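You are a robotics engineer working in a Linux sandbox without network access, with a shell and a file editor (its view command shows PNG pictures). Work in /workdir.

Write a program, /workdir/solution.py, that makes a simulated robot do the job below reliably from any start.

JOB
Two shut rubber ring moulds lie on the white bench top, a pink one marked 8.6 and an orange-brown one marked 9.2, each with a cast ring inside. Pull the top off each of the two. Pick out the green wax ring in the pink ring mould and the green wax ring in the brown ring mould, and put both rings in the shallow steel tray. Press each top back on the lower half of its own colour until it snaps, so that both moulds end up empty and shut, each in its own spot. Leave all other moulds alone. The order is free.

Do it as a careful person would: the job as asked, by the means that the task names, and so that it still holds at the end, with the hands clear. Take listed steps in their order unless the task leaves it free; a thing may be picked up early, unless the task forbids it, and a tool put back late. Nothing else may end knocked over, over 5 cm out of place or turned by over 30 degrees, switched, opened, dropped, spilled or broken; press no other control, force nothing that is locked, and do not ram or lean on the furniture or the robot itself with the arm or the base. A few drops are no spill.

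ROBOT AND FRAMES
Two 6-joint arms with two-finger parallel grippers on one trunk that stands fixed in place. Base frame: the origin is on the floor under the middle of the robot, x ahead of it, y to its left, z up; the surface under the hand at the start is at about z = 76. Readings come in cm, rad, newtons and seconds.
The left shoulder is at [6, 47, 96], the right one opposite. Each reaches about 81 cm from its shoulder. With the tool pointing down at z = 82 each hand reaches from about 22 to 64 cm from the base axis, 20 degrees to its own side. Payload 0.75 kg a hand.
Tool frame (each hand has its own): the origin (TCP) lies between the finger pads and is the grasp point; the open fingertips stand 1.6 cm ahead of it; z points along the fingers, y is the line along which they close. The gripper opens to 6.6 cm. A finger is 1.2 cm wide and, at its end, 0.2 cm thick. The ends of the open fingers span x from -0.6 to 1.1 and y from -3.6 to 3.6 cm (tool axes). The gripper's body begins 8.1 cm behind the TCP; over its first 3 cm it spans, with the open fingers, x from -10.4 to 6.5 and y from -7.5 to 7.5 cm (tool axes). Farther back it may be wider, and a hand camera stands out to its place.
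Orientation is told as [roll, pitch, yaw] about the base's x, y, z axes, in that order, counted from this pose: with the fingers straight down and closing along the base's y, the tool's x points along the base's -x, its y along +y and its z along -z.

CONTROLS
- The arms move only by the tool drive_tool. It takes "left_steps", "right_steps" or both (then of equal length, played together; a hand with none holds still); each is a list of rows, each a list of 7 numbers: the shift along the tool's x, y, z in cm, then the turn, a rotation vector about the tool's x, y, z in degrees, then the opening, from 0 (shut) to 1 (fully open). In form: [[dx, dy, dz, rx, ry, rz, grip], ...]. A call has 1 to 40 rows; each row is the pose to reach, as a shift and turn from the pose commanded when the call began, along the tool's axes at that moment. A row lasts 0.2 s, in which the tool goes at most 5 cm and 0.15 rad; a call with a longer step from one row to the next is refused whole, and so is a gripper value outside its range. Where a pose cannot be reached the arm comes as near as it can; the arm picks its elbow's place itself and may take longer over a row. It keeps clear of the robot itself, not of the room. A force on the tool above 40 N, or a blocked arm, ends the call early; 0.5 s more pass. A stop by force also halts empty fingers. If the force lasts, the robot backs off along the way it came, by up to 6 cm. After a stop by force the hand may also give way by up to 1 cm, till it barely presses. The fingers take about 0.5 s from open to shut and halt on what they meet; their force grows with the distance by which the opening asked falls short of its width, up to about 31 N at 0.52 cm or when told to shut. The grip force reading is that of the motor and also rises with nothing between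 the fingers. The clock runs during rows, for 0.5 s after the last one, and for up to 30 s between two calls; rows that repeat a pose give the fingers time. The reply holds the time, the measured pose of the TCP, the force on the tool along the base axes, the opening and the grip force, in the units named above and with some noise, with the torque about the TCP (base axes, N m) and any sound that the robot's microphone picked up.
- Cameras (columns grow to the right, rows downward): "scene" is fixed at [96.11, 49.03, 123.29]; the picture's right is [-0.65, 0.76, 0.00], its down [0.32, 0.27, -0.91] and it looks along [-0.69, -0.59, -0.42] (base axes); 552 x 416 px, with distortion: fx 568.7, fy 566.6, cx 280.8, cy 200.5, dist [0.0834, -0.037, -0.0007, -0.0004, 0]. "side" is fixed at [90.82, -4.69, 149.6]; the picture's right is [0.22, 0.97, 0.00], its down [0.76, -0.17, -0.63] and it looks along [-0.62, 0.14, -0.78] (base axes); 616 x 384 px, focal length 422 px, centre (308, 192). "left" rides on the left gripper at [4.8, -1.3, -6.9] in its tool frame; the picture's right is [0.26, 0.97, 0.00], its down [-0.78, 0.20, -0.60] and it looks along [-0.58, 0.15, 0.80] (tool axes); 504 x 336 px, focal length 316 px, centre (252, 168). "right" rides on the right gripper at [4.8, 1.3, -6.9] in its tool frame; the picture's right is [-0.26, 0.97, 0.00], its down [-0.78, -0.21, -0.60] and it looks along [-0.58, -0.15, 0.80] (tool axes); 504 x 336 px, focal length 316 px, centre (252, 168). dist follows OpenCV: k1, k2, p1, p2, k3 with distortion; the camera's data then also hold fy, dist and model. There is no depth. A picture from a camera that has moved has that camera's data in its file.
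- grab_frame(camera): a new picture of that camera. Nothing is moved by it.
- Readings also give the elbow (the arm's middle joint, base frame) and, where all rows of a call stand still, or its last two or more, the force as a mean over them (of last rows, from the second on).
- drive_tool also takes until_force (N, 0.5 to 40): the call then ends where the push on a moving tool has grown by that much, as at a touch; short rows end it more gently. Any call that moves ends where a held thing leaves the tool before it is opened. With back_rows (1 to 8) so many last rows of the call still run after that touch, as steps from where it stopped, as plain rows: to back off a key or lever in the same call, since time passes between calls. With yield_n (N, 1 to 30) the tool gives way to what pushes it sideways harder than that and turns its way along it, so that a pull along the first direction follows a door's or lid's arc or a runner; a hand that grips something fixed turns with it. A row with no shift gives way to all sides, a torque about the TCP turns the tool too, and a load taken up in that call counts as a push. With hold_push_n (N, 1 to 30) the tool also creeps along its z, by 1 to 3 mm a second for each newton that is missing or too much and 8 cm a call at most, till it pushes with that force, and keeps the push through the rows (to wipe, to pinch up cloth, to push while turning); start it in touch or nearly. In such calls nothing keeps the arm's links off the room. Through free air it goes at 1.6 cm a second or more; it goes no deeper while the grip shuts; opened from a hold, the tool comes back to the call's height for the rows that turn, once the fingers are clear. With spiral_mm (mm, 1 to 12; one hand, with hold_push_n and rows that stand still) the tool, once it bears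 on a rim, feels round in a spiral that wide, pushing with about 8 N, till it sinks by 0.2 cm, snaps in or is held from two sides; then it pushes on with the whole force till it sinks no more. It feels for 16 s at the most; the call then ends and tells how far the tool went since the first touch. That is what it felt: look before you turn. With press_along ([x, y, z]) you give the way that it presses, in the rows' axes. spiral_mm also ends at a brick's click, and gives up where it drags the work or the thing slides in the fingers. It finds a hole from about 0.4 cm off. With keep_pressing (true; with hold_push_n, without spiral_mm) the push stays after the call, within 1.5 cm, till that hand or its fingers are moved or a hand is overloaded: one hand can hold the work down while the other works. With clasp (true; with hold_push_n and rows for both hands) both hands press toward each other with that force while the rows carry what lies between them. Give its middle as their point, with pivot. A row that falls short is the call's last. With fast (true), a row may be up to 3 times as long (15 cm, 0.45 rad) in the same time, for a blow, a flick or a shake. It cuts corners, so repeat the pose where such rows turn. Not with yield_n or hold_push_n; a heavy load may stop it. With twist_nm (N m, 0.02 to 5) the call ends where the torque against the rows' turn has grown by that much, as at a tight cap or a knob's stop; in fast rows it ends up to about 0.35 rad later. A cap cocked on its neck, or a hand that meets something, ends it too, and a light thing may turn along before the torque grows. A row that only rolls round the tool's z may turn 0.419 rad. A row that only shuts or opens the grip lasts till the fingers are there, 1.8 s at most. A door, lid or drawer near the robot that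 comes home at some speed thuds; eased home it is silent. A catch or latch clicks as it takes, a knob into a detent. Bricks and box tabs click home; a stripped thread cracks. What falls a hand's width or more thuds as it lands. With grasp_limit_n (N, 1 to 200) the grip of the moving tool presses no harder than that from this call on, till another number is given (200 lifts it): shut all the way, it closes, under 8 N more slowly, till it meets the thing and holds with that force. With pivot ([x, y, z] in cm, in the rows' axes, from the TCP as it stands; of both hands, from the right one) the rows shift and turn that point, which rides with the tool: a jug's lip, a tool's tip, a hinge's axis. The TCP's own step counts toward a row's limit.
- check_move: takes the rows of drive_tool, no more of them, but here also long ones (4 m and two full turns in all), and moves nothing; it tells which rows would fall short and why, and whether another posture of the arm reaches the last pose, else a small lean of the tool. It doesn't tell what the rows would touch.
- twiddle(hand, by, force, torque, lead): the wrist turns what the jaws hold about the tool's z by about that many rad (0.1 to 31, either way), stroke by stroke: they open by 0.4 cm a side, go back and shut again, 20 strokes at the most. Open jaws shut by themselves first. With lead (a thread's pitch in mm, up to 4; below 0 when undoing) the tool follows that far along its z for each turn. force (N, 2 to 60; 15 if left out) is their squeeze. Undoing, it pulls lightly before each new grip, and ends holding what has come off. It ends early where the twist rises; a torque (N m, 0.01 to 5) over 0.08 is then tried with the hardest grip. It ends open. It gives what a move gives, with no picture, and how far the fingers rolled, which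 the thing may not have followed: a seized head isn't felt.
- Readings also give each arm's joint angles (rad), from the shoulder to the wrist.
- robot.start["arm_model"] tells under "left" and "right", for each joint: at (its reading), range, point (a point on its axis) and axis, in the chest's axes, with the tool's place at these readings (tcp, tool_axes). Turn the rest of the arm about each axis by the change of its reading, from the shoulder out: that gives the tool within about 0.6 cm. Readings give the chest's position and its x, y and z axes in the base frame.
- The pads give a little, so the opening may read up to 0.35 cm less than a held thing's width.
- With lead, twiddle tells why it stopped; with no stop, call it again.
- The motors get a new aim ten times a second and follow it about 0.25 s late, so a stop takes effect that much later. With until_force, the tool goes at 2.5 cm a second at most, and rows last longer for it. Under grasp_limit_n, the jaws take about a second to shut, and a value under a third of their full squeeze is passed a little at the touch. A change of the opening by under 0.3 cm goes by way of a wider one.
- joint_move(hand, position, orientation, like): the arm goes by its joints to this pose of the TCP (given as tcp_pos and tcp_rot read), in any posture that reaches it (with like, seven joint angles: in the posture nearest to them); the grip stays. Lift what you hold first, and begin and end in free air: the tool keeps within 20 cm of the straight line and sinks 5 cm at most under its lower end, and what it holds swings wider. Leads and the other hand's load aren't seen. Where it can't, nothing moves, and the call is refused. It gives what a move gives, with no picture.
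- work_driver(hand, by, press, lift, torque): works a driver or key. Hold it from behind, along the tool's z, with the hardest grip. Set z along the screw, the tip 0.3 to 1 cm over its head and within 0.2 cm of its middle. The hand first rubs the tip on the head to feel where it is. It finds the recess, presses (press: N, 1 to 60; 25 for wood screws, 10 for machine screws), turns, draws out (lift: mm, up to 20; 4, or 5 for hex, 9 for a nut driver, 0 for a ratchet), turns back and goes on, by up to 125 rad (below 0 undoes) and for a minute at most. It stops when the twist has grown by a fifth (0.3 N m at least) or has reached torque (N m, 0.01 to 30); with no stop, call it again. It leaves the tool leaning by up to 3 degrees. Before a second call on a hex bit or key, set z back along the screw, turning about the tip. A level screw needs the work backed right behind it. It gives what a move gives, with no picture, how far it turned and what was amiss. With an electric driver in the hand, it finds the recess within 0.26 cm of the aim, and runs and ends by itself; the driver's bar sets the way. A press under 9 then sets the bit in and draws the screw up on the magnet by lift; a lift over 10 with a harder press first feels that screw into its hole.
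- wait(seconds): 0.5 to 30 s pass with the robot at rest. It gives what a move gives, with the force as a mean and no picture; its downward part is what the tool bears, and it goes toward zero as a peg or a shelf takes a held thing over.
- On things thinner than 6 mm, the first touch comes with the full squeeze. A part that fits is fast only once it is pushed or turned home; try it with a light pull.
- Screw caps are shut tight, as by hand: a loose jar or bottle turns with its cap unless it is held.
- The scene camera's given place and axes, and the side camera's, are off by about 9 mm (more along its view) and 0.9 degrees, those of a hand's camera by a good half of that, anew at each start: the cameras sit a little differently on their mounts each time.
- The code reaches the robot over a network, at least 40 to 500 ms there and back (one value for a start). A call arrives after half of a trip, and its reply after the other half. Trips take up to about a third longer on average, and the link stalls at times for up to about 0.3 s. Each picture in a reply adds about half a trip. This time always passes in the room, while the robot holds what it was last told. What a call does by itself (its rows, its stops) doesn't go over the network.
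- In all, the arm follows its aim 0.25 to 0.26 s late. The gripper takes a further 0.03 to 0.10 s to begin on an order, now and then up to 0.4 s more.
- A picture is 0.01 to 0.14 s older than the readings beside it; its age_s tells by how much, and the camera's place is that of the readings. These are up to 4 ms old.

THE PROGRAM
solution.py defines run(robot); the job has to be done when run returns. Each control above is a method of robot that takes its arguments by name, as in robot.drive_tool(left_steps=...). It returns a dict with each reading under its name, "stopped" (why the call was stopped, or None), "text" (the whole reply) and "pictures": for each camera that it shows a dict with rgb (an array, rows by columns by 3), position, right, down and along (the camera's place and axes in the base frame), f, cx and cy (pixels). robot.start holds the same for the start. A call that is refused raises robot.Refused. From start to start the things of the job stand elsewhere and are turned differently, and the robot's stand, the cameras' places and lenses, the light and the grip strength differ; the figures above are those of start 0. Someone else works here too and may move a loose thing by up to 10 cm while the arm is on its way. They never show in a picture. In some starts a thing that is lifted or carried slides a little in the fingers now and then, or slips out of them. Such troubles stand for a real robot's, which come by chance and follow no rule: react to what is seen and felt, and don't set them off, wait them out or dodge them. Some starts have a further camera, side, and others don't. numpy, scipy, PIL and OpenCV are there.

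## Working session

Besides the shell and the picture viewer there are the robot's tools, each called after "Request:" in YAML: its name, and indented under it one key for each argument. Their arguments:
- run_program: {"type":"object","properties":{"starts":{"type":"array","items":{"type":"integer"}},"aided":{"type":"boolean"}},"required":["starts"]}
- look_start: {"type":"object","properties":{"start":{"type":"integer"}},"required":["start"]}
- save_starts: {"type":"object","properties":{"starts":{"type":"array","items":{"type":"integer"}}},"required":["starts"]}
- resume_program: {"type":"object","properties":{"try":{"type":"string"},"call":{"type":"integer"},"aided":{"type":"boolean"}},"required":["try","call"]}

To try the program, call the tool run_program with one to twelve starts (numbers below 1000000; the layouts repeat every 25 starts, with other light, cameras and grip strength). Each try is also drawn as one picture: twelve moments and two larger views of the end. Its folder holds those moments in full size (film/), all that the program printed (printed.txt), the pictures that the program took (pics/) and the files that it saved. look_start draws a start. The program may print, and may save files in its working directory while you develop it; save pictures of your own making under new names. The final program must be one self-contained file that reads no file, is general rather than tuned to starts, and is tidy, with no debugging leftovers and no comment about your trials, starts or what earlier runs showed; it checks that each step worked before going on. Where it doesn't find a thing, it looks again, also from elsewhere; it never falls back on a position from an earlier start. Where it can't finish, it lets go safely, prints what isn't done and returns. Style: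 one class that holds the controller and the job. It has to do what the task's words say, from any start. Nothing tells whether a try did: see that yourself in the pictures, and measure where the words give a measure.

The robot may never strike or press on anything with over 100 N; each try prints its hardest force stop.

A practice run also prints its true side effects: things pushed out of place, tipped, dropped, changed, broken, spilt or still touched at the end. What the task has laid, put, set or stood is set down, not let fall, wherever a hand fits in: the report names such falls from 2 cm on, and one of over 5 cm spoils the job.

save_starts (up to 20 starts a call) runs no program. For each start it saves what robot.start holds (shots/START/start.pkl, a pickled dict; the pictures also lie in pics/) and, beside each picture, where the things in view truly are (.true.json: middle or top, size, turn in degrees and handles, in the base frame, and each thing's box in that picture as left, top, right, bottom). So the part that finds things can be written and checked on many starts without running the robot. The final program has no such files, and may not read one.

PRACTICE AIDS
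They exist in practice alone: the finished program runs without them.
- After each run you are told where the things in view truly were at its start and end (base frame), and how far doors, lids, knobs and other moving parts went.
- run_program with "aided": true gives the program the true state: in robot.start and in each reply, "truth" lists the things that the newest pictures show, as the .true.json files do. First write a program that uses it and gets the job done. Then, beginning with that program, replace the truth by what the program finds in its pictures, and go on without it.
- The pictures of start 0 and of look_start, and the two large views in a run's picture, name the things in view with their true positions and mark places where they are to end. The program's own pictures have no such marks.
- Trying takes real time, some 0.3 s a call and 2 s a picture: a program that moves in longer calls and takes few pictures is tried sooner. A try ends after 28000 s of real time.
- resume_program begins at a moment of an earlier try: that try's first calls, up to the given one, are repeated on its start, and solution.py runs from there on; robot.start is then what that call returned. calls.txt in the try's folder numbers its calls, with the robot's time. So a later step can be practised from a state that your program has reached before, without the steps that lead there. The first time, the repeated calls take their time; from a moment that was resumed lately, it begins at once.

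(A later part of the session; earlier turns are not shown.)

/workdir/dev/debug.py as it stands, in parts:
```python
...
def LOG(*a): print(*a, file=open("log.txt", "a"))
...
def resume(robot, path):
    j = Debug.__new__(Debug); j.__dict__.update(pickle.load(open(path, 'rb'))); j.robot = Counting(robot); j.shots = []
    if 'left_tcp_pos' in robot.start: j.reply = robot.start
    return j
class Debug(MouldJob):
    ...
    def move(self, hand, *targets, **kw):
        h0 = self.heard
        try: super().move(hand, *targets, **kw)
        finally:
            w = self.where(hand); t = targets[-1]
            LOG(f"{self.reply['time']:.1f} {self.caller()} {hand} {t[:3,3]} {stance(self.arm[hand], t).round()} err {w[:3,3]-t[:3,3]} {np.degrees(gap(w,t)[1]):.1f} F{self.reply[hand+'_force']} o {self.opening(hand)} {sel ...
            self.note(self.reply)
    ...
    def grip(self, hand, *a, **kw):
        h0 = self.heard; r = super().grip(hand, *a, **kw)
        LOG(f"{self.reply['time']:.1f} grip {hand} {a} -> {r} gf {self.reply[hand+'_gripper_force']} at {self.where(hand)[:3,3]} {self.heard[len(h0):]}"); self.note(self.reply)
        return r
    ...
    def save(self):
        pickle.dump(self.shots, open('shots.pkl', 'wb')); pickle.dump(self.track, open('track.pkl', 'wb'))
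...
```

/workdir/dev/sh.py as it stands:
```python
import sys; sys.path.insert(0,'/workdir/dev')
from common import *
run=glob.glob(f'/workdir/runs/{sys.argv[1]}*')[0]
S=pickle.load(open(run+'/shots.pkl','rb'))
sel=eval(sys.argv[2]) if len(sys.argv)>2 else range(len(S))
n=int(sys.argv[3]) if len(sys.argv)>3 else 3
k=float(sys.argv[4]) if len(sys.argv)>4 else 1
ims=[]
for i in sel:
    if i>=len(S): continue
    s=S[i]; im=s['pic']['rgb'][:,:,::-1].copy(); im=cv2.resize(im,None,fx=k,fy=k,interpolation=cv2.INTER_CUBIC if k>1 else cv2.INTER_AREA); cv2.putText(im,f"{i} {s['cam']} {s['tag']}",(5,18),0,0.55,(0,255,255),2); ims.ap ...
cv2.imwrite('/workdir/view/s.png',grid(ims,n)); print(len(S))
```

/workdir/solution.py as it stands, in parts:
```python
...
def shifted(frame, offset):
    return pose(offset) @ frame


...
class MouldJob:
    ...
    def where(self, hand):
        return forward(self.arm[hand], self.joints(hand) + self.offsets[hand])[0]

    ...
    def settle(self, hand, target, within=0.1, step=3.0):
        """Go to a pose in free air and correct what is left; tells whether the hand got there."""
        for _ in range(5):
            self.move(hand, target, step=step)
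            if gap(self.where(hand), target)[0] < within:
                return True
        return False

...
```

```bash
cd /workdir && cat > dev/x3.py <<'E'
def run(robot):
    j = resume(robot,'/workdir/runs/014_start13/above.pkl'); up=lambda f,z: shifted(f,(0,0,z))
    try:
        for dx,dy in((.5,0),(0,.5),(0,-.5),(-.35,0),(0,.35),(0,-.35),(.25,0),(0,.25),(-.15,0),(0,0)):
            LOG('TRY',dx,dy); j.heard=''; t=shifted(j.t,(dx,dy,0)); j.move('left',up(j.where('left'),.5)); j.settle('left',up(t,.6),.15); j.move('left',up(t,-.1),step=.25); j.grip('left',0,200,12)
            if j.heard: break
    except Exception: LOG(traceback.format_exc())
    finally: j.save()
E
cat dev/src/*.py dev/debug.py dev/x3.py > solution.py;  python3 dev/sh.py 014_start13 "[15,21,22,23,24,25,26,28]" 4 0.95
```

```text
35
```

Request:
resume_program:
  try: "014_start13"
  call: 97
  aided: true

```text
start 13: the program ran to its end; ended at 193 s after 53 calls; force stops 0; side effects: cooling mould/cap is still touched; picture: runs/015_start13/film.png
truly, at the start (base frame, cm): ring mould middle [40.0, 14.0, 77.0], turned -90.0 degrees; steel ring tray top [53.2, 2.3, 76.3], turned 71.0 degrees; ring mould middle [40.0, 0.0, 77.0], turned 0.0 degrees; talc tin lid middle [54.5, 20.0, 77.8], turned -90.0 degrees; talc tin middle [54.5, 20.0, 77.1], turned -90.0 degrees; mould top middle [40.0, 14.0, 78.5], turned -90.0 degrees; mould top middle [40.0, 0.0, 78.5], turned 0.0 degrees; scrap wax tub middle [70.0, 21.0, 78.7], turned -95.0 degrees; wax offcut middle [72.3, 23.3, 76.7], turned 80.0 degrees; wax offcut middle [65.2, 9.7, 76.4], turned -50.0 degrees; steel ring tray middle [53.2, 2.3, 76.8], turned 71.0 degrees; bench scale tare button middle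 [53.4, -22.5, 77.9], slid to -0.0 (shut 0.0, open 0.2); mould top middle [64.4, 63.7, 78.6], turned -79.0 degrees; ring mould middle [64.4, 63.7, 77.0], turned -79.0 degrees; talc pouch middle [32.4, 70.4, 77.8]
truly, at the end (base frame, cm): ring mould middle [40.0, 14.0, 77.0], turned -90.0 degrees; steel ring tray top [53.2, 2.3, 76.3], turned 71.0 degrees; ring mould middle [39.5, 0.8, 77.0], turned 1.0 degrees; wax ring middle [53.3, 1.7, 76.7], turned -45.0 degrees; mould top middle [39.8, 0.0, 78.8], turned 0.0 degrees; mould top middle [40.0, 14.0, 78.5], turned -90.0 degrees; steel ring tray middle [53.2, 2.3, 76.8], turned 71.0 degrees; talc tin lid middle [54.5, 20.0, 77.8], turned -90.0 degrees; talc tin middle [54.5, 20.0, 77.1], turned -90.0 degrees; rubber stamp middle [54.0, -34.0, 79.6], turned -84.0 degrees; bench scale tare button middle [53.4, -22.5, 77.9], slid to -0.0 (shut 0.0, open 0.2); wax offcut middle [65.2, 9.7, 76.4], turned -50.0 degrees; bench scale middle [62.0, -17.0, 76.9], turned -90.0 degrees; ink pad middle [57.0, -48.0, 76.8], turned -90.0 degrees; ring size mandrel middle [72.0, 2.0, 83.7], turned -90.0 degrees; scrap wax tub middle [70.0, 21.0, 78.7], turned -95.0 degrees
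truly, parts that move: bench scale tare button slides from 0 (shut) to 2 (open) mm: -0 at the start, -0 to -0 on the way, -0 at the end
```

```bash
cd /workdir && cat runs/015*/log.txt | tr -s ' ' | sed 's/F\[[^]]*\]//' | grep -A2 -E 'TRY|grip|snap|Trace' | grep -v settle | cut -c1-200
```

```text
TRY 0.5 0
137.8 left [39.72 -0.12 79.82] [ 89. -26.] err [-0.11 0.17 -0.08] 0.5  o 4.89 
 T mould top [39.7, 0.1, 79.8] yaw 0.0 tilt 1 z [79.0, 80.6]
--
141.2 grip left (0, 200, 12) -> 4.89 gf 32.8 at [40.19 0. 78.67] 
 T mould top [40.2, 0.0, 78.8] yaw 0.0 tilt 2 z [77.8, 79.7]
TRY 0 0.5
142.1 left [40.19 0. 79.17] [ 89. -25.] err [-0.2 0.22 0. ] 0.7  o 4.89 
 T mould top [40.0, 0.3, 79.3] yaw 0.0 tilt 2 z [78.3, 80.2]
--
146.5 grip left (0, 200, 12) -> 4.89 gf 32.9 at [39.58 0.65 78.56] 
 T ring mould [39.7, 0.0, 77.0] yaw 0.0 tilt 0 z [76.0, 78.1]
 T mould top [39.6, 0.6, 78.7] yaw 0.0 tilt 3 z [77.7, 79.7]
TRY 0 -0.5
147.5 left [39.58 0.65 79.06] [ 89. -25.] err [0. 0.08 0.18] 0.3  o 4.89 
 T mould top [39.6, 0.7, 79.4] yaw 0.0 tilt 3 z [78.4, 80.4]
--
154.5 grip left (0, 200, 12) -> 4.89 gf 32.4 at [39.73 -0.52 78.62] 
 T ring mould [39.6, 0.1, 77.0] yaw 0.0 tilt 0 z [76.0, 78.1]
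 T mould top [39.8, -0.5, 78.8] yaw 0.0 tilt 4 z [77.7, 79.8]
TRY -0.35 0
155.5 left [39.73 -0.52 79.12] [ 89. -26.] err [-0.07 0.1 0.36] 0.2  o 4.89 
 T ring mould [39.6, 0.1, 77.0] yaw 0.0 tilt 0 z [76.0, 78.0]
--
160.7 grip left (0, 200, 12) -> 4.89 gf 32.7 at [39.36 0. 78.61] 
 T mould top [39.4, 0.0, 78.7] yaw 0.0 tilt 4 z [77.7, 79.8]
TRY 0 0.35
161.6 left [39.36 0. 79.11] [ 89. -26.] err [-0.06 0.25 -0.25] 0.6  o 4.89 
 T mould top [39.4, 0.3, 79.0] yaw 0.0 tilt 3 z [78.0, 80.0]
--
166.2 grip left (0, 200, 12) -> 4.89 gf 32.8 at [39.6 0.49 78.56] 
 T ring mould [39.7, 0.4, 77.1] yaw 3.0 tilt 1 z [76.0, 78.2]
 T mould top [39.6, 0.5, 78.7] yaw 0.0 tilt 3 z [77.7, 79.6]
TRY 0 -0.35
167.1 left [39.6 0.49 79.06] [ 89. -25.] err [ 0.02 0.14 -0.08] 0.3  o 4.89 
 T ring mould [39.6, 0.6, 77.0] yaw 2.0 tilt 0 z [76.0, 78.0]
--
173.4 grip left (0, 200, 12) -> 4.89 gf 33.0 at [39.73 -0.44 78.64] 
 T mould top [39.7, -0.4, 78.8] yaw 0.0 tilt 3 z [77.8, 79.8]
TRY 0.25 0
174.3 left [39.73 -0.44 79.14] [ 89. -26.] err [-0.08 0.13 -0.19] 0.4  o 4.89 
 T mould top [39.7, -0.3, 79.1] yaw 0.0 tilt 3 z [78.1, 80.0]
--
178.0 grip left (0, 200, 12) -> 4.89 gf 33.0 at [40.03 0.04 78.61] 
 T mould top [40.1, 0.0, 78.8] yaw 0.0 tilt 4 z [77.7, 79.8]
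TRY 0 0.25
178.9 left [40.03 0.04 79.11] [ 89. -26.] err [-0.14 0.12 -0.23] 0.7  o 4.89 
 T ring mould [39.6, 0.7, 77.0] yaw 1.0 tilt 0 z [76.0, 78.0]
--
182.4 grip left (0, 200, 12) -> 4.89 gf 33.3 at [39.74 0.18 78.61] 
 T ring mould [39.5, 0.7, 77.0] yaw 1.0 tilt 0 z [76.0, 78.0]
TRY -0.15 0
183.3 left [39.74 0.18 79.11] [ 89. -26.] err [ 0.04 0.07 -0.07] 0.2  o 4.89 
 T ring mould [39.5, 0.8, 77.0] yaw 1.0 tilt 0 z [76.0, 78.0]
--
186.8 grip left (0, 200, 12) -> 4.89 gf 32.9 at [39.58 -0.06 78.62] 
 T mould top [39.6, -0.1, 78.8] yaw 0.0 tilt 4 z [77.8, 79.8]
TRY 0 0
187.7 left [39.58 -0.06 79.12] [ 89. -26.] err [-0.19 0.19 -0.21] 0.7  o 4.89 
 T mould top [39.4, 0.1, 79.0] yaw 0.0 tilt 3 z [78.1, 80.0]
--
193.2 grip left (0, 200, 12) -> 4.89 gf 33.0 at [39.76 0. 78.64] 
```

View /workdir/view/s.png

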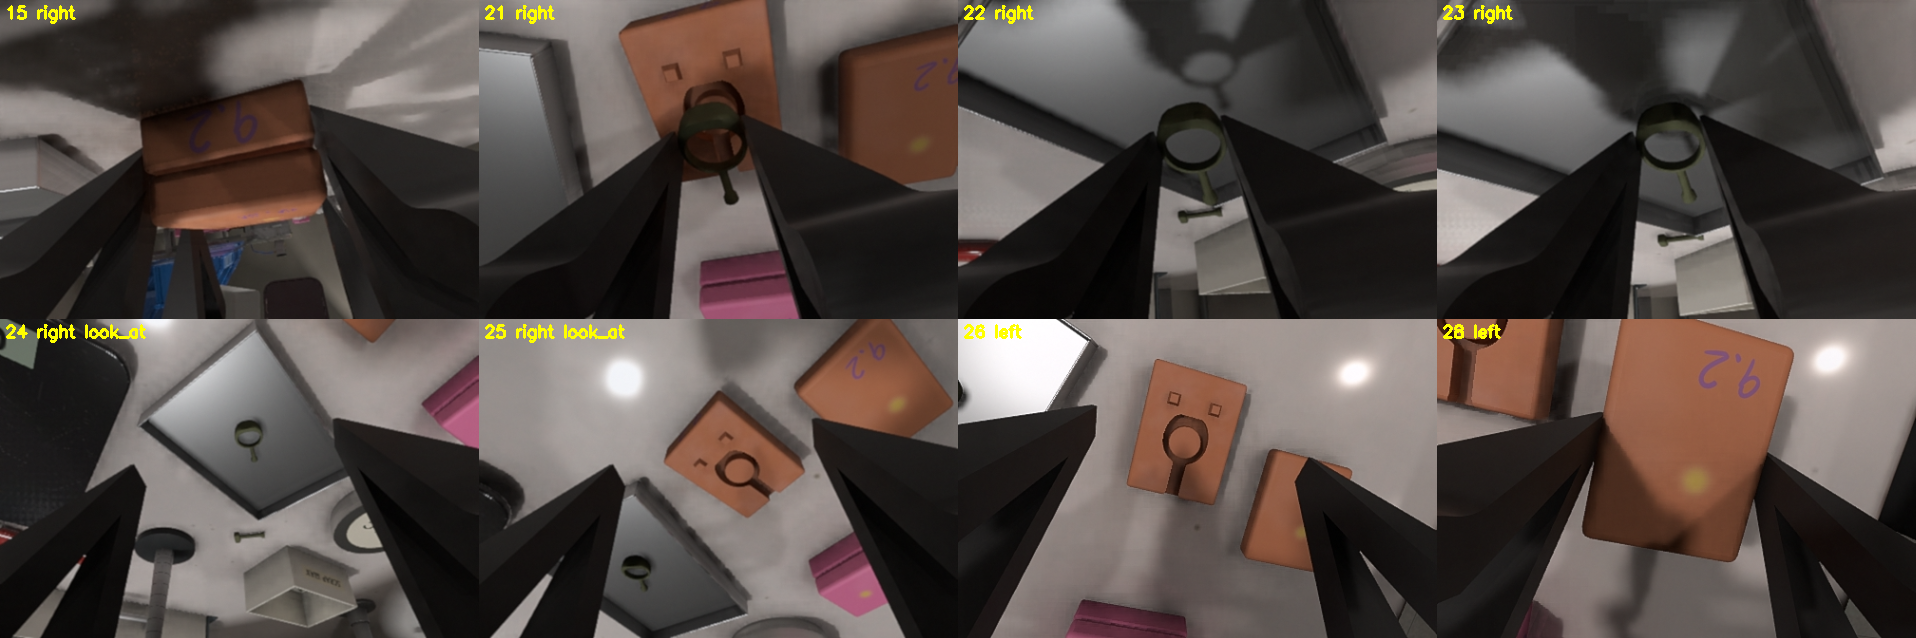

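```bash
cd /workdir; ls; ls dev dev/src; cat dev/src/a_head.py dev/src/b_vision.py
```

```text
dev
pics
runs
shots
solution.py
start0
view
dev:
D.pkl
a.py
base.py
common.py
ctl.py
debug.py
fing.py
j.py
kin.py
lib.py
list.py
mont.py
sh.py
src
t1.py
t2.py
t3.py
t4.py
t5.py
t6.py
t7.py
t8.py
x1.py
x2.py
x3.py
z.py

dev/src:
a_head.py
b_vision.py
c_find.py
d_control.py
e_look.py
"""Empty two rubber ring moulds into the steel tray and shut them again.

Lengths are in cm and poses are 4x4 matrices in the base frame. A mould part's frame lies in the middle of its
underside, with x along its length. A hand's frame is the tool frame, moved to the middle of the fingertips.
"""
import itertools

import cv2
import numpy as np
from scipy.ndimage import gaussian_filter1d, map_coordinates
from scipy.optimize import least_squares
from scipy.spatial.transform import Rotation

HANDS = ("left", "right")
COLOURS = ("brown", "pink")
JOINTS = [0, 1, 3, 4, 5, 6]
FULL_OPENING = 6.6
FINGERTIPS = np.array([[1, 0, 0, 0.25], [0, 1, 0, 0], [0, 0, 1, 1.6], [0, 0, 0, 1]])
WRIST, REACH = 21.6, 58.8
STIFFNESS = np.array([100, 265, 227, 30, 37, 10])
FRICTION = np.array([[2.5, 3, 8, 3, 4.5, 2.5], [0, 36, 0, 0, 0, 0]])
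SAG = np.array([[0, 5, 5, 0, 0, 0], [0, 42, 0, 0, 0, 0]])
LEAST_TURN = np.array([1, 1.5, 3, 3, 3, 3]) / 1000
BENCH = 76.0
MOULD_LENGTH, MOULD_WIDTH, EDGE_RADIUS = 6.75, 4.95, 0.28
HEIGHT = {"whole": 3.33, "lower": 1.78, "top": 1.55}
TRAY_LENGTH, TRAY_WIDTH, TRAY_RIM, TRAY_FLOOR = 16.0, 11.0, 1.6, 0.3


# ---------------------------------------------------------------- geometry

def pose(position=(0, 0, 0), rotation=None):
    result = np.eye(4)
    result[:3, 3] = position
    if rotation is not None:
        result[:3, :3] = rotation
    return result


def spin(vector):
    return cv2.Rodrigues(np.asarray(vector, float))[0]


def spin_of(rotation):
    return Rotation.from_matrix(rotation).as_rotvec()


def flat(x, y, z, heading):
    """A level pose; heading in degrees."""
    return pose((x, y, z), spin((0, 0, np.radians(heading))))


def heading_of(frame):
    return np.degrees(np.arctan2(frame[1, 0], frame[0, 0]))


def wrap(degrees, period=360):
    return (degrees + period / 2) % period - period / 2


def tilt_of(frame):
    return np.degrees(np.arccos(np.clip(frame[2, 2], -1, 1)))


def shifted(frame, offset):
    return pose(offset) @ frame


def apply(frame, points):
    return np.asarray(points, float) @ frame[:3, :3].T + frame[:3, 3]


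def between(first, second, share):
    turn = spin_of(first[:3, :3].T @ second[:3, :3])
    return pose(first[:3, 3] + share * (second[:3, 3] - first[:3, 3]), first[:3, :3] @ spin(share * turn))


def gap(first, second):
    """Distance (cm) and angle (rad) between two poses."""
    return np.linalg.norm(first[:3, 3] - second[:3, 3]), np.linalg.norm(spin_of(first[:3, :3].T @ second[:3, :3]))


def grasp(position, heading, lean):
    """Fingers that point down, then lean toward the heading. The hand camera looks along the heading."""
    return pose(position, spin((0, 0, np.radians(heading))) @ spin((0, np.pi - np.radians(lean), 0)))


def viewpoint(hand, distance):
    """A hand pose drawn back so that the camera sees, between the fingertips, where they were."""
    return hand @ pose(distance * np.array([0.5, 0, -0.86]))


def read_pose(reply, hand):
    rotation = Rotation.from_euler("xyz", reply[hand + "_tcp_rot"]).as_matrix() @ np.diag([-1.0, 1.0, -1.0])
    return pose(reply[hand + "_tcp_pos"], rotation)


def camera_pose(picture):
    axes = np.column_stack([picture["right"], picture["down"], picture["along"]])
    return pose(picture["position"], Rotation.from_matrix(axes).as_matrix())


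def other(hand):
    return HANDS[hand == "left"]


def make_arm(start, hand):
    model = start["arm_model"][hand]
    chest = pose(start["chest position"], np.transpose(start["chest axes"]))
    axes = np.array(model["axis"])[JOINTS] @ chest[:3, :3].T
    tool = pose(model["tcp"], Rotation.from_matrix(np.transpose(model["tool_axes"])).as_matrix())
    return {"at": np.array(model["at"])[JOINTS], "range": np.array(model["range"])[JOINTS],
            "points": apply(chest, model["point"])[JOINTS], "axes": axes / np.linalg.norm(axes, axis=1)[:, None],
            "hand": chest @ tool @ FINGERTIPS}


def forward(arm, joints):
    """The hand's pose at these joint angles, and its Jacobian."""
    chain, axes, points = np.eye(4), [], []
    for axis, point, angle in zip(arm["axes"], arm["points"], joints - arm["at"]):
        axes.append(chain[:3, :3] @ axis)
        points.append(apply(chain, point))
        turn = spin(axis * angle)
        chain = chain @ pose(point - turn @ point, turn)
    hand = chain @ arm["hand"]
    return hand, np.hstack([np.cross(axes, hand[:3, 3] - points), axes]).T


def inverse(arm, target, joints):
    """The joint angles near the given ones that bring the hand closest to a pose."""
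    weights = np.array([1, 1, 1, 20, 20, 20])
    for _ in range(40):
        hand, jacobian = forward(arm, joints)
        error = weights * np.r_[target[:3, 3] - hand[:3, 3], spin_of(target[:3, :3] @ hand[:3, :3].T)]
        if np.linalg.norm(error) < 1e-3:
            break
        jacobian = weights[:, None] * jacobian
        step = np.linalg.solve(jacobian.T @ jacobian + 0.1 * np.eye(6), jacobian.T @ error)
        joints = joints + step * min(1, 0.4 / np.abs(step).max())
    return joints


def bearing(arm, point):
    """The direction from the shoulder to a point, in degrees."""
    return np.degrees(np.arctan2(point[1] - arm["points"][1, 1], point[0] - arm["points"][1, 0]))


def stance(arm, hand):
    """A hand pose's heading, within half a turn of the arm's own direction, and its lean."""
    own = bearing(arm, apply(hand, (0, 0, -WRIST)))
    heading = np.degrees(np.arctan2(-hand[0, 1], hand[1, 1]))
    return np.array([own + wrap(heading - own), np.degrees(np.arctan2(-hand[2, 0], -hand[2, 2]))])


def in_reach(arm, hand):
    wrist = apply(hand, (0, 0, -WRIST))
    return (22 < np.linalg.norm(wrist - arm["points"][1]) < REACH
            and abs(stance(arm, hand)[0] - bearing(arm, wrist)) < 155)



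# ---------------------------------------------------------------- pictures

def make_view(picture, frame=None):
    """A white-balanced picture with its lens, its camera's pose and a mask of the pixels that the fingers hide."""
    lens = np.array([[picture["f"], 0, picture["cx"] - 0.5],
                     [0, picture.get("fy", picture["f"]), picture["cy"] - 0.5], [0, 0, 1]])
    rgb = np.ascontiguousarray(picture["rgb"], np.uint8)
    if picture.get("dist") is not None:
        rgb = cv2.undistort(rgb, lens, np.asarray(picture["dist"], float))
    pixels = rgb[::4, ::4].reshape(-1, 3).astype(np.float32)
    grey = pixels[(pixels.min(1) > 50) & (pixels.max(1) < 235) & (pixels.max(1) < 1.3 * pixels.min(1))]
    white = np.median(grey / grey.mean(1, keepdims=True), 0) if len(grey) > 200 else 1
    return {"rgb": rgb.astype(np.float32) / white, "lens": lens, "hidden": np.zeros(rgb.shape[:2], bool),
            "pose": camera_pose(picture) if frame is None else frame}


def project(view, points):
    local = apply(np.linalg.inv(view["pose"]), points) @ view["lens"].T
    return local[..., :2] / np.maximum(local[..., 2:], 0.05)


def rays(view, pixels):
    pixels = np.asarray(pixels, float)
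    result = np.concatenate([pixels, np.ones_like(pixels[..., :1])], -1) @ np.linalg.inv(view["lens"]).T
    return result / np.linalg.norm(result, axis=-1, keepdims=True) @ view["pose"][:3, :3].T


def on_level(view, pixels, height):
    direction, origin = rays(view, pixels), view["pose"][:3, 3]
    return origin + direction * (height - origin[2]) / np.minimum(direction[..., 2:], -1e-3)


def sample(image, pixels):
    if image.ndim == 3:
        return np.stack([sample(image[..., k], pixels) for k in range(image.shape[2])], -1)
    return map_coordinates(image.astype(np.float32), [pixels[..., 1], pixels[..., 0]], order=1, mode="nearest")


def visible(view, pixels, margin=3):
    rows, columns = view["hidden"].shape
    inside = (pixels.min(-1) >= margin) & (pixels[..., 0] < columns - margin - 1) & (pixels[..., 1] < rows - margin - 1)
    return inside & (sample(view["hidden"], pixels) == 0)


def steepest(image, pixels, normals, reach):
    """Where a grey image rises most, or a colour image changes most, along each normal, and by how much a pixel."""
    steps = np.arange(-reach, reach + 0.01, 0.25)
    profiles = sample(image, pixels[:, None] + steps[:, None] * normals[:, None])
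    slope = 4 * gaussian_filter1d(profiles, 3, axis=1, order=1, mode="nearest")
    if slope.ndim == 3:
        slope = np.linalg.norm(slope, axis=2)
    peak = np.clip(slope.argmax(1), 1, len(steps) - 2)
    before, at, after = (slope[np.arange(len(peak)), peak + k] for k in (-1, 0, 1))
    offset = steps[peak] + np.clip(0.125 * (before - after) / np.minimum(before - 2 * at + after, -1e-6), -0.25, 0.25)
    return pixels + offset[:, None] * normals, at


def finger_edges(opening):
    """Points on the three outline edges of each finger, the edges' directions and a point inside (tool frame)."""
    points, directions, inner = [], [], []
    for side in (-1, 1):
        y = side * opening / 2
        for start, direction, shares in (
                ((0.745, y + side * 0.182, 1.6), (0.205, side * 0.437, -1), np.linspace(0.2, 2.6, 14)),
                ((0.745, y, 1.6), (-0.985, 0, 0), np.linspace(0.15, 0.85, 10)),
                ((-0.24, y, 1.6), (-0.355, side * 0.098, -1), np.linspace(0.2, 3.0, 14))):
            points += [np.add(start, share * np.array(direction)) for share in shares]
            directions += [direction] * len(shares)
            inner += [(0.25, y + side * 0.2, 0.3)] * len(shares)
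    return np.array(points), np.array(directions), np.array(inner)


def finger_mask(view, tool, opening):
    mask = np.zeros(view["hidden"].shape, np.uint8)
    for side in (-1, 1):
        corners = [(x, side * (opening / 2 + y), 1.6 - back) for back in (0, 6.5)
                   for x in (0.745 + 0.205 * back, -0.24 - 0.355 * back) for y in (0.098 * back, 0.182 + 0.437 * back)]
        cv2.fillConvexPoly(mask, cv2.convexHull(np.round(project(view, apply(tool, corners))).astype(np.int32)), 1)
    return cv2.dilate(mask, np.ones((9, 9), np.uint8)) > 0


def fit_mount(picture, mount, opening):
    """The hand camera's true pose in the tool frame, from the fingers' outline, and the share of it that fits."""
    view = make_view(picture, mount)
    grey = view["rgb"].max(2)
    points, directions, inner = finger_edges(opening)

    def moved(change):
        return dict(view, pose=mount @ pose(change[:3], spin(change[3:])))

    def outline(change):
        pixels = project(moved(change), points)
        normals = (project(moved(change), points + 0.01 * directions) - pixels)[:, ::-1] * (1, -1)
        normals *= np.sign(((pixels - project(moved(change), inner)) * normals).sum(1))[:, None]
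        return pixels, normals / np.linalg.norm(normals, axis=1, keepdims=True)

    across = np.arange(-1.5, 1.51, 0.12)
    shifts = np.array(list(itertools.product(across, across, np.arange(-2.4, 2.41, 0.3))))
    normals = outline(np.zeros(6))[1]
    pixels = project(view, points - (shifts @ mount[:3, :3].T)[:, None])
    clipped = np.clip(grey, 30, 110)
    contrast = (sample(clipped, pixels + 5 * normals) - sample(clipped, pixels - 5 * normals)).mean(1)
    change = np.r_[shifts[contrast.argmax()], 0, 0, 0]
    for reach in (8, 4, 3):
        pixels, normals = outline(change)
        edge, strength = steepest(grey, pixels, normals, reach)

        def misfit(trial):
            off = ((project(moved(trial), points) - edge) * normals).sum(1)
            return np.r_[off[strength > 12] / 0.4, trial[:3] / 0.7, trial[3:] / 0.006]

        result = least_squares(misfit, change, loss="soft_l1")
        change = result.x
    return moved(change)["pose"], np.sum(np.abs(result.fun[:-6]) < 1.5) / len(points)


def rubber_mask(view, colour):
    red, green, blue = np.moveaxis(cv2.GaussianBlur(view["rgb"], (0, 0), 0.8), 2, 0)
    tint = (blue - green) / np.maximum(red - green, 1)
    vivid = (red - green > 0.15 * (red + green)) & (red - green > 12)
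    return vivid & ((tint > 0.15) & (tint < 1.3) if colour == "pink" else (tint < -0.15) & (tint > -1.2))


def blobs(mask, least):
    """The connected parts of a mask, holes filled, that have at least so many pixels."""
    mask = cv2.morphologyEx(mask.astype(np.uint8), cv2.MORPH_OPEN, np.ones((3, 3), np.uint8))
    contours = cv2.findContours(mask, cv2.RETR_EXTERNAL, cv2.CHAIN_APPROX_NONE)[0]
    return [cv2.drawContours(np.zeros_like(mask), [contour], 0, 1, -1) > 0
            for contour in contours if cv2.contourArea(contour) >= least]


def outline_rays(view, blob):
    """Rays through a blob's outline, without the stretches where a finger or the picture's border cuts it off."""
    pixels = np.concatenate(cv2.findContours(blob.astype(np.uint8), cv2.RETR_EXTERNAL, cv2.CHAIN_APPROX_NONE)[0])
    hull = cv2.convexHull(pixels)
    pixels = pixels[::max(1, len(pixels) // 200), 0].astype(float)
    pixels = pixels[[cv2.pointPolygonTest(hull, tuple(pixel), True) < 3 for pixel in pixels]]
    down, right = np.gradient(cv2.GaussianBlur(blob.astype(np.float32), (0, 0), 2.5))
    normals = -sample(np.dstack([right, down]), pixels)
    normals /= np.maximum(np.linalg.norm(normals, axis=1, keepdims=True), 1e-6)
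    pixels = steepest(view["rgb"], pixels + 0.5 * normals, normals, 3)[0]
    light = view["rgb"].max(2)
    free = sample(light, pixels + 3 * normals) > np.minimum(0.55 * sample(light, pixels - 3 * normals), 55)
    return rays(view, pixels[free & visible(view, pixels)])


def miss_distance(origin, directions, frame, height):
    """By how many cm each ray passes outside a mould part's outline (negative: inside)."""
    eye = apply(np.linalg.inv(frame), origin) - (0, 0, height / 2)
    normals = np.cross((directions @ frame[:3, :3])[:, None], np.eye(3))
    normals /= np.maximum(np.linalg.norm(normals, axis=2, keepdims=True), 1e-9)
    half = np.array([MOULD_LENGTH, MOULD_WIDTH, height]) / 2 - EDGE_RADIUS
    return (np.abs(normals @ eye) - np.abs(normals) @ half).max(1) - EDGE_RADIUS


def fit_part(view, directions, guess, height, lift=1.0, tilt=3.0, scales=(6.0, 1.5, 0.5)):
    """Fit a part's pose to outline rays; it may rise by about lift (cm) and tip by about tilt (degrees).

    Returns the pose and each ray's misfit in pixels."""
    origin = view["pose"][:3, 3]
    per_cm = view["lens"][0, 0] / np.linalg.norm(apply(guess, (0, 0, height / 2)) - origin)
    freedom = np.array([8, 8, lift, np.radians(tilt), np.radians(tilt), 2])

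    def moved(change):
        return pose(guess[:3, 3] + change[:3], spin(change[3:]) @ guess[:3, :3])

    def misfit(change, scale):
        off = per_cm * miss_distance(origin, directions, moved(change), height) / scale
        return np.r_[0.5 * np.sign(off) * np.sqrt(np.log1p(off ** 2)), change / freedom]

    change = np.zeros(6)
    for scale in scales:
        change = least_squares(misfit, change, args=(scale,), x_scale=(1, 1, 1, 0.2, 0.2, 0.2), max_nfev=25,
                               ftol=1e-5).x
    return moved(change), per_cm * miss_distance(origin, directions, moved(change), height)
```

```bash
cd /workdir; cat dev/src/c_find.py dev/src/d_control.py dev/src/e_look.py
```

```text
def face(view, frame, height):
    """A part's upper face, unwarped to one pixel a mm, with its length along the columns."""
    x, y = np.meshgrid(np.linspace(-3, 3, 61), np.linspace(-2, 2, 41))
    return sample(view["rgb"], project(view, apply(frame, np.dstack([x, y, np.full_like(x, height)]))))


def sprue_signs(view, frame, kind):
    """How plainly each end of a part shows the mark of the sprue end: the top's yellow dot or the lower's groove."""
    patch = face(view, frame, HEIGHT[kind])
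    if kind == "lower":
        red = patch[..., 0] + 1
        return [1 - red[18:23, end].mean(1).min() / min(red[11:14, end].mean(), red[27:30, end].mean())
                for end in (slice(2, 9), slice(52, 59))]
    yellow = cv2.blur(patch[..., 1] / (patch[..., 0] + 1), (3, 3))
    return [2 * (yellow[16:25, end].max() - np.median(yellow)) for end in (slice(12, 23), slice(38, 49))]


def find_part(view, colour, kind, guess, rough=False):
    """A part's pose on the bench, or None. With rough, the camera's own pose is only known to some cm."""
    height, lens, eye = HEIGHT[kind], view["lens"], view["pose"][:3, 3]
    found = [(blob, on_level(view, np.argwhere(blob).mean(0)[::-1], BENCH + height / 2))
             for blob in blobs(rubber_mask(view, colour), 400)]
    for blob, middle in sorted(found, key=lambda item: np.linalg.norm(item[1] - guess[:3, 3])):
        directions = outline_rays(view, blob)
        area = blob.sum() * (apply(np.linalg.inv(view["pose"]), middle)[2] / lens[0, 0]) ** 2
        if not in_zone(middle) or len(directions) < 50 or not 12 < area < 110:
            continue
        for turn in (0, 90, 45, -45):
            start = flat(*middle[:2], BENCH, heading_of(guess) + turn)
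            frame, misfit = fit_part(view, directions, start, height, *((2, 5) if rough else (0.06, 0.2)))
            if np.mean(np.abs(misfit) < 1.5) < 0.8 or abs(frame[2, 3] - BENCH) > (4 if rough else 0.7):
                continue
            dotted = max(sprue_signs(view, frame, "top")) > 0.2 and not has_wax(view, frame)
            if kind != "whole" and dotted != (kind == "top"):
                break
            back, front = sprue_signs(view, frame, kind)
            expected = np.sign(frame[:3, 0] @ guess[:3, 0])
            return frame if front - back + 0.15 * expected > 0 else frame @ flat(0, 0, 0, 180)
    return None


def in_zone(point):
    return 26 < point[0] < 62 and abs(point[1]) < 36


def wax_mask(rgb):
    red, green, blue = np.moveaxis(cv2.GaussianBlur(rgb, (0, 0), 0.8), 2, 0)
    return (green > 0.93 * red) & (green > 1.1 * blue + 3) & (green < 190)


def has_wax(view, frame):
    return wax_mask(face(view, frame, HEIGHT["lower"])).sum() > 50


def fit_arms(arms, mounts, sightings, frames):
    """The joints' offsets and the cameras' mounts that make all sightings of the shut moulds agree.

    Also returns the moulds' poses and the worst sighting's misfit in cm."""
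    def unpack(values):
        offsets, cameras = {}, {}
        for hand, own in zip(HANDS, values[:18].reshape(2, 9)):
            offsets[hand] = own[:6]
            cameras[hand] = pose(rotation=spin(own[6:])) @ mounts[hand]
        return offsets, cameras, {colour: flat(*frame[:2, 3] + change[:2], BENCH, heading_of(frame) + change[2])
                                  for (colour, frame), change in zip(frames.items(), values[18:].reshape(-1, 3))}

    def misses(values):
        offsets, cameras, places = unpack(values)
        for hand, joints, colour, directions in sightings:
            camera = forward(arms[hand], joints + offsets[hand])[0] @ np.linalg.inv(FINGERTIPS) @ cameras[hand]
            yield miss_distance(camera[:3, 3], directions @ camera[:3, :3].T, places[colour], HEIGHT["whole"])

    def misfit(values, scale):
        off = np.concatenate(list(misses(values))) / scale
        return np.r_[0.3 * np.sign(off) * np.sqrt(np.log1p(off ** 2)), values / spread]

    spread = np.array([0.03, 0.02, 0.02, 0.05, 0.05, 0.07, 0.004, 0.004, 0.004] * 2 + [5, 5, 20] * len(frames))
    values = np.zeros(len(spread))
    for scale in (0.6, 0.1):
        values = least_squares(misfit, values, args=(scale,), x_scale=spread, max_nfev=12, ftol=1e-4).x
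    return *unpack(values), max(np.percentile(np.abs(off), 75) for off in misses(values))


# ---------------------------------------------------------------- controller and job

class Trouble(Exception):
    pass


class MouldJob:
    def __init__(self, robot):
        self.robot, self.reply, self.heard = robot, robot.start, ""
        self.arm = {hand: make_arm(robot.start, hand) for hand in HANDS}
        self.command = {hand: read_pose(robot.start, hand) for hand in HANDS}
        self.width = dict.fromkeys(HANDS, FULL_OPENING)
        self.offsets = {hand: np.zeros(6) for hand in HANDS}
        self.mount = {hand: np.linalg.inv(self.command[hand]) @ camera_pose(robot.start["pictures"][hand])
                      for hand in HANDS}
        self.place = {}

    # ------------------------------------------------------------ moving

    def joints(self, hand):
        angles = np.array(self.reply[hand + "_joint angles"])[JOINTS]
        return inverse(self.arm[hand], read_pose(self.reply, hand) @ FINGERTIPS, angles)

    def where(self, hand):
        return forward(self.arm[hand], self.joints(hand) + self.offsets[hand])[0]

    def opening(self, hand):
        return self.reply[hand + "_opening"]

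    def aim(self, hand, joints, ways=0, push=0):
        """The tool pose to command for these joint angles.

        It makes up for the sag and for the friction of joints that turn these ways, and adds a downward push (N)."""
        arm = self.arm[hand]
        lever = -forward(arm, joints)[1][2] / 100
        ahead = (ways * (FRICTION[0] + FRICTION[1] * lever) - SAG[0] - SAG[1] * lever) / 1000 + push * lever / STIFFNESS
        return forward(arm, joints + ahead)[0] @ np.linalg.inv(FINGERTIPS)

    def drive(self, hand, commands, **options):
        """Command these tool poses one after the other."""
        steps = [self.command[hand]]
        for command in commands:
            distance, angle = gap(steps[-1], command)
            count = int(max(distance / 4.8, angle / 0.145)) + 1
            steps += [between(steps[-1], command, (k + 1) / count) for k in range(count)]
        for first in range(1, len(steps), 20):
            batch = steps[first:first + 20]
            rows = [[*step[:3, 3], *np.degrees(spin_of(step[:3, :3])), self.width[hand] / FULL_OPENING]
                    for step in np.linalg.inv(self.command[hand]) @ batch]
            self.reply = self.robot.drive_tool(**{hand + "_steps": np.array(rows).tolist()}, **options)
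            self.heard += str(self.reply.get("heard") or "")
            self.command[hand] = batch[-1]
            if self.reply["stopped"]:
                self.command[hand] = read_pose(self.reply, hand)
                raise Trouble(f"the {hand} arm was stopped: {self.reply['stopped']}")

    def move(self, hand, *targets, step=3.0, hold=0, push=0):
        """Go through these hand poses in straight lines."""
        arm, offsets = self.arm[hand], self.offsets[hand]
        here, commands, ways = self.where(hand), [], np.zeros(6)
        joints = passed = self.joints(hand)
        for target in targets:
            distance, angle = gap(here, target)
            count = int(max(distance / step, angle / 0.125)) + 1
            for k in range(count):
                waypoint = between(here, target, (k + 1) / count)
                joints = inverse(arm, waypoint, joints + offsets) - offsets
                if gap(forward(arm, joints + offsets)[0], waypoint)[0] > 0.3:
                    raise Trouble(f"the {hand} arm cannot reach {waypoint[:3, 3].round()}")
                turning = np.abs(joints - passed) > LEAST_TURN
                ways, passed = np.where(turning, np.sign(joints - passed), ways), np.where(turning, joints, passed)
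                commands.append(self.aim(hand, joints, ways, push))
            here = target
        self.drive(hand, commands + commands[-1:] * hold)

    def settle(self, hand, target, within=0.1, step=3.0):
        """Go to a pose in free air and correct what is left; tells whether the hand got there."""
        for _ in range(5):
            self.move(hand, target, step=step)
            if gap(self.where(hand), target)[0] < within:
                return True
        return False

    def travel(self, hand, target, height=BENCH + 9):
        """Go up, across and down, turning the wrist the way that its range allows."""
        here = self.where(hand)
        first, last = (shifted(end, (0, 0, max(0, height - end[2, 3]))) for end in (here, target))
        middle = grasp((first[:3, 3] + last[:3, 3]) / 2, *(stance(self.arm[hand], first) + stance(self.arm[hand], last)) / 2)
        route = [first] * int(here[2, 3] < height) + [middle, last] + [target] * int(target[2, 3] < height)
        self.move(hand, *route, hold=2)

    def stay(self, hand, push=0, **options):
        """Rest where the hand is, with no strain on the joints but that of a push."""
        self.drive(hand, [self.aim(hand, self.joints(hand), push=push)] * 3, **options)

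    def grip(self, hand, width, force=200, push=0):
        self.width[hand] = width
        self.stay(hand, push, grasp_limit_n=force)
        return self.opening(hand)

    def reset(self, hand, target):
        """Give a hand a pose outright, so that its commanded pose is known."""
        tool = target @ np.linalg.inv(FINGERTIPS)
        angles = Rotation.from_matrix(tool[:3, :3] @ np.diag([-1.0, 1.0, -1.0])).as_euler("xyz")
        self.reply = self.robot.joint_move(hand=hand, position=tool[:3, 3].tolist(), orientation=angles.tolist(),
                                           like=self.reply[hand + "_joint angles"])
        self.command[hand] = tool

    def park(self, hand):
        shoulder = self.arm[hand]["points"][1]
        side = np.sign(shoulder[1])
        rest = grasp((shoulder[0] + 28, shoulder[1] - 13 * side, BENCH + 16), -30 * side, 0)
        if gap(self.where(hand), rest)[0] > 2:
            self.travel(hand, rest)

    # ------------------------------------------------------------ looking

    def picture(self, camera):
        return self.robot.grab_frame(camera=camera)["pictures"][camera]

    def view(self, hand, picture=None):
        tool = self.where(hand) @ np.linalg.inv(FINGERTIPS)
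        view = make_view(picture or self.picture(hand), tool @ self.mount[hand])
        view["hidden"] = finger_mask(view, tool, self.opening(hand))
        return view

    def glance(self, pictures):
        """Note roughly where the moulds are that these pictures show."""
        for colour in COLOURS:
            spots = []
            for view in map(make_view, pictures):
                for blob in blobs(rubber_mask(view, colour), 60):
                    spot = on_level(view, np.argwhere(blob).mean(0)[::-1], BENCH + 2)
                    area = blob.sum() * (np.linalg.norm(spot - view["pose"][:3, 3]) / view["lens"][0, 0]) ** 2
                    if in_zone(spot) and 12 < area < 110:
                        spots.append(spot)
            if spots:
                spot = min(spots, key=lambda one: np.linalg.norm(spots - one, axis=1).clip(0, 6).sum())
                self.place[colour, "whole"] = flat(*spot[:2], BENCH, 0)

    def nearer_hands(self, point):
        return sorted(HANDS, key=lambda hand: np.linalg.norm(point - self.arm[hand]["points"][1]))

    def look_at(self, hand, point, turn=0, lean=-10, distance=10):
        """Aim a hand's camera at a point, leaning more where the reach asks for it; returns its view."""
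        arm = self.arm[hand]
        for share, extra in ((1, 0), (1, 10), (0.7, 20), (0.5, 30), (0.2, 40), (0, 50)):
            target = viewpoint(grasp(point, bearing(arm, point) + share * turn, min(lean + extra, 30)), distance)
            if in_reach(arm, target):
                self.park(other(hand))
                self.travel(hand, target, BENCH + 6)
                return self.view(hand)
        raise Trouble(f"the {hand} camera cannot get over {point.round()}")

    def sight(self, view, colour, kind, rough=False):
        frame = find_part(view, colour, kind, self.place[colour, kind], rough)
        if frame is not None:
            self.place[colour, kind] = frame
        return frame

    def fit_cameras(self):
        for hand in HANDS:
            self.reset(hand, shifted(self.where(hand), (0, 0, 1)))
            self.park(hand)
        for hand in HANDS:
            fits, rest = [], self.where(hand)
            for turn in (0, 30, -30):
                self.travel(hand, grasp(rest[:3, 3] + (2, 0, -5), stance(self.arm[hand], rest)[0] + turn, -15))
                fits.append(fit_mount(self.picture(hand), self.mount[hand], self.opening(hand)))
                if fits[-1][1] > 0.85:
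                    break
            self.mount[hand] = max(fits, key=lambda fit: fit[1])[0]

    def fit_joints(self):
        """Look at the moulds from several sides, and learn from that how far each joint's reading is off."""
        sightings = []
        for hand in HANDS:
            near, far = sorted(COLOURS, key=lambda colour: np.linalg.norm(
                self.place[colour, "whole"][:3, 3] - self.arm[hand]["points"][1]))
            for colour, turn, lean, distance in ((near, 0, -20, 13), (near, -80, 0, 9), (near, 0, 25, 10),
                                                 (near, 80, 0, 9), (far, 0, 0, 10)):
                view = self.look_at(hand, apply(self.place[colour, "whole"], (0, 0, 2)), turn, lean, distance)
                frame = self.sight(view, colour, "whole", rough=True)
                if frame is not None:
                    self.place[colour, "whole"] = flat(*frame[:2, 3], BENCH, heading_of(frame))
                    directions = np.concatenate([outline_rays(view, blob) for blob in blobs(rubber_mask(view, colour), 400)])
                    fitting = np.abs(miss_distance(view["pose"][:3, 3], directions, frame, HEIGHT["whole"])) < 0.1
                    sightings.append((hand, self.joints(hand), colour, directions[fitting][::2] @ view["pose"][:3, :3]))
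        offsets, mounts, frames, worst = fit_arms(self.arm, self.mount, sightings,
                                                  {colour: self.place[colour, "whole"] for colour in COLOURS})
        LOG('calib', len(sightings), worst, {h: np.degrees(o) for h, o in offsets.items()}, {c: (f[:3, 3], heading_of(f)) for c, f in frames.items()})
        if len(sightings) < 9 or worst > 0.3:
            raise Trouble("the views of the moulds do not agree")
        self.offsets, self.mount = offsets, mounts
        self.place.update({(colour, "whole"): frame for colour, frame in frames.items()})
```

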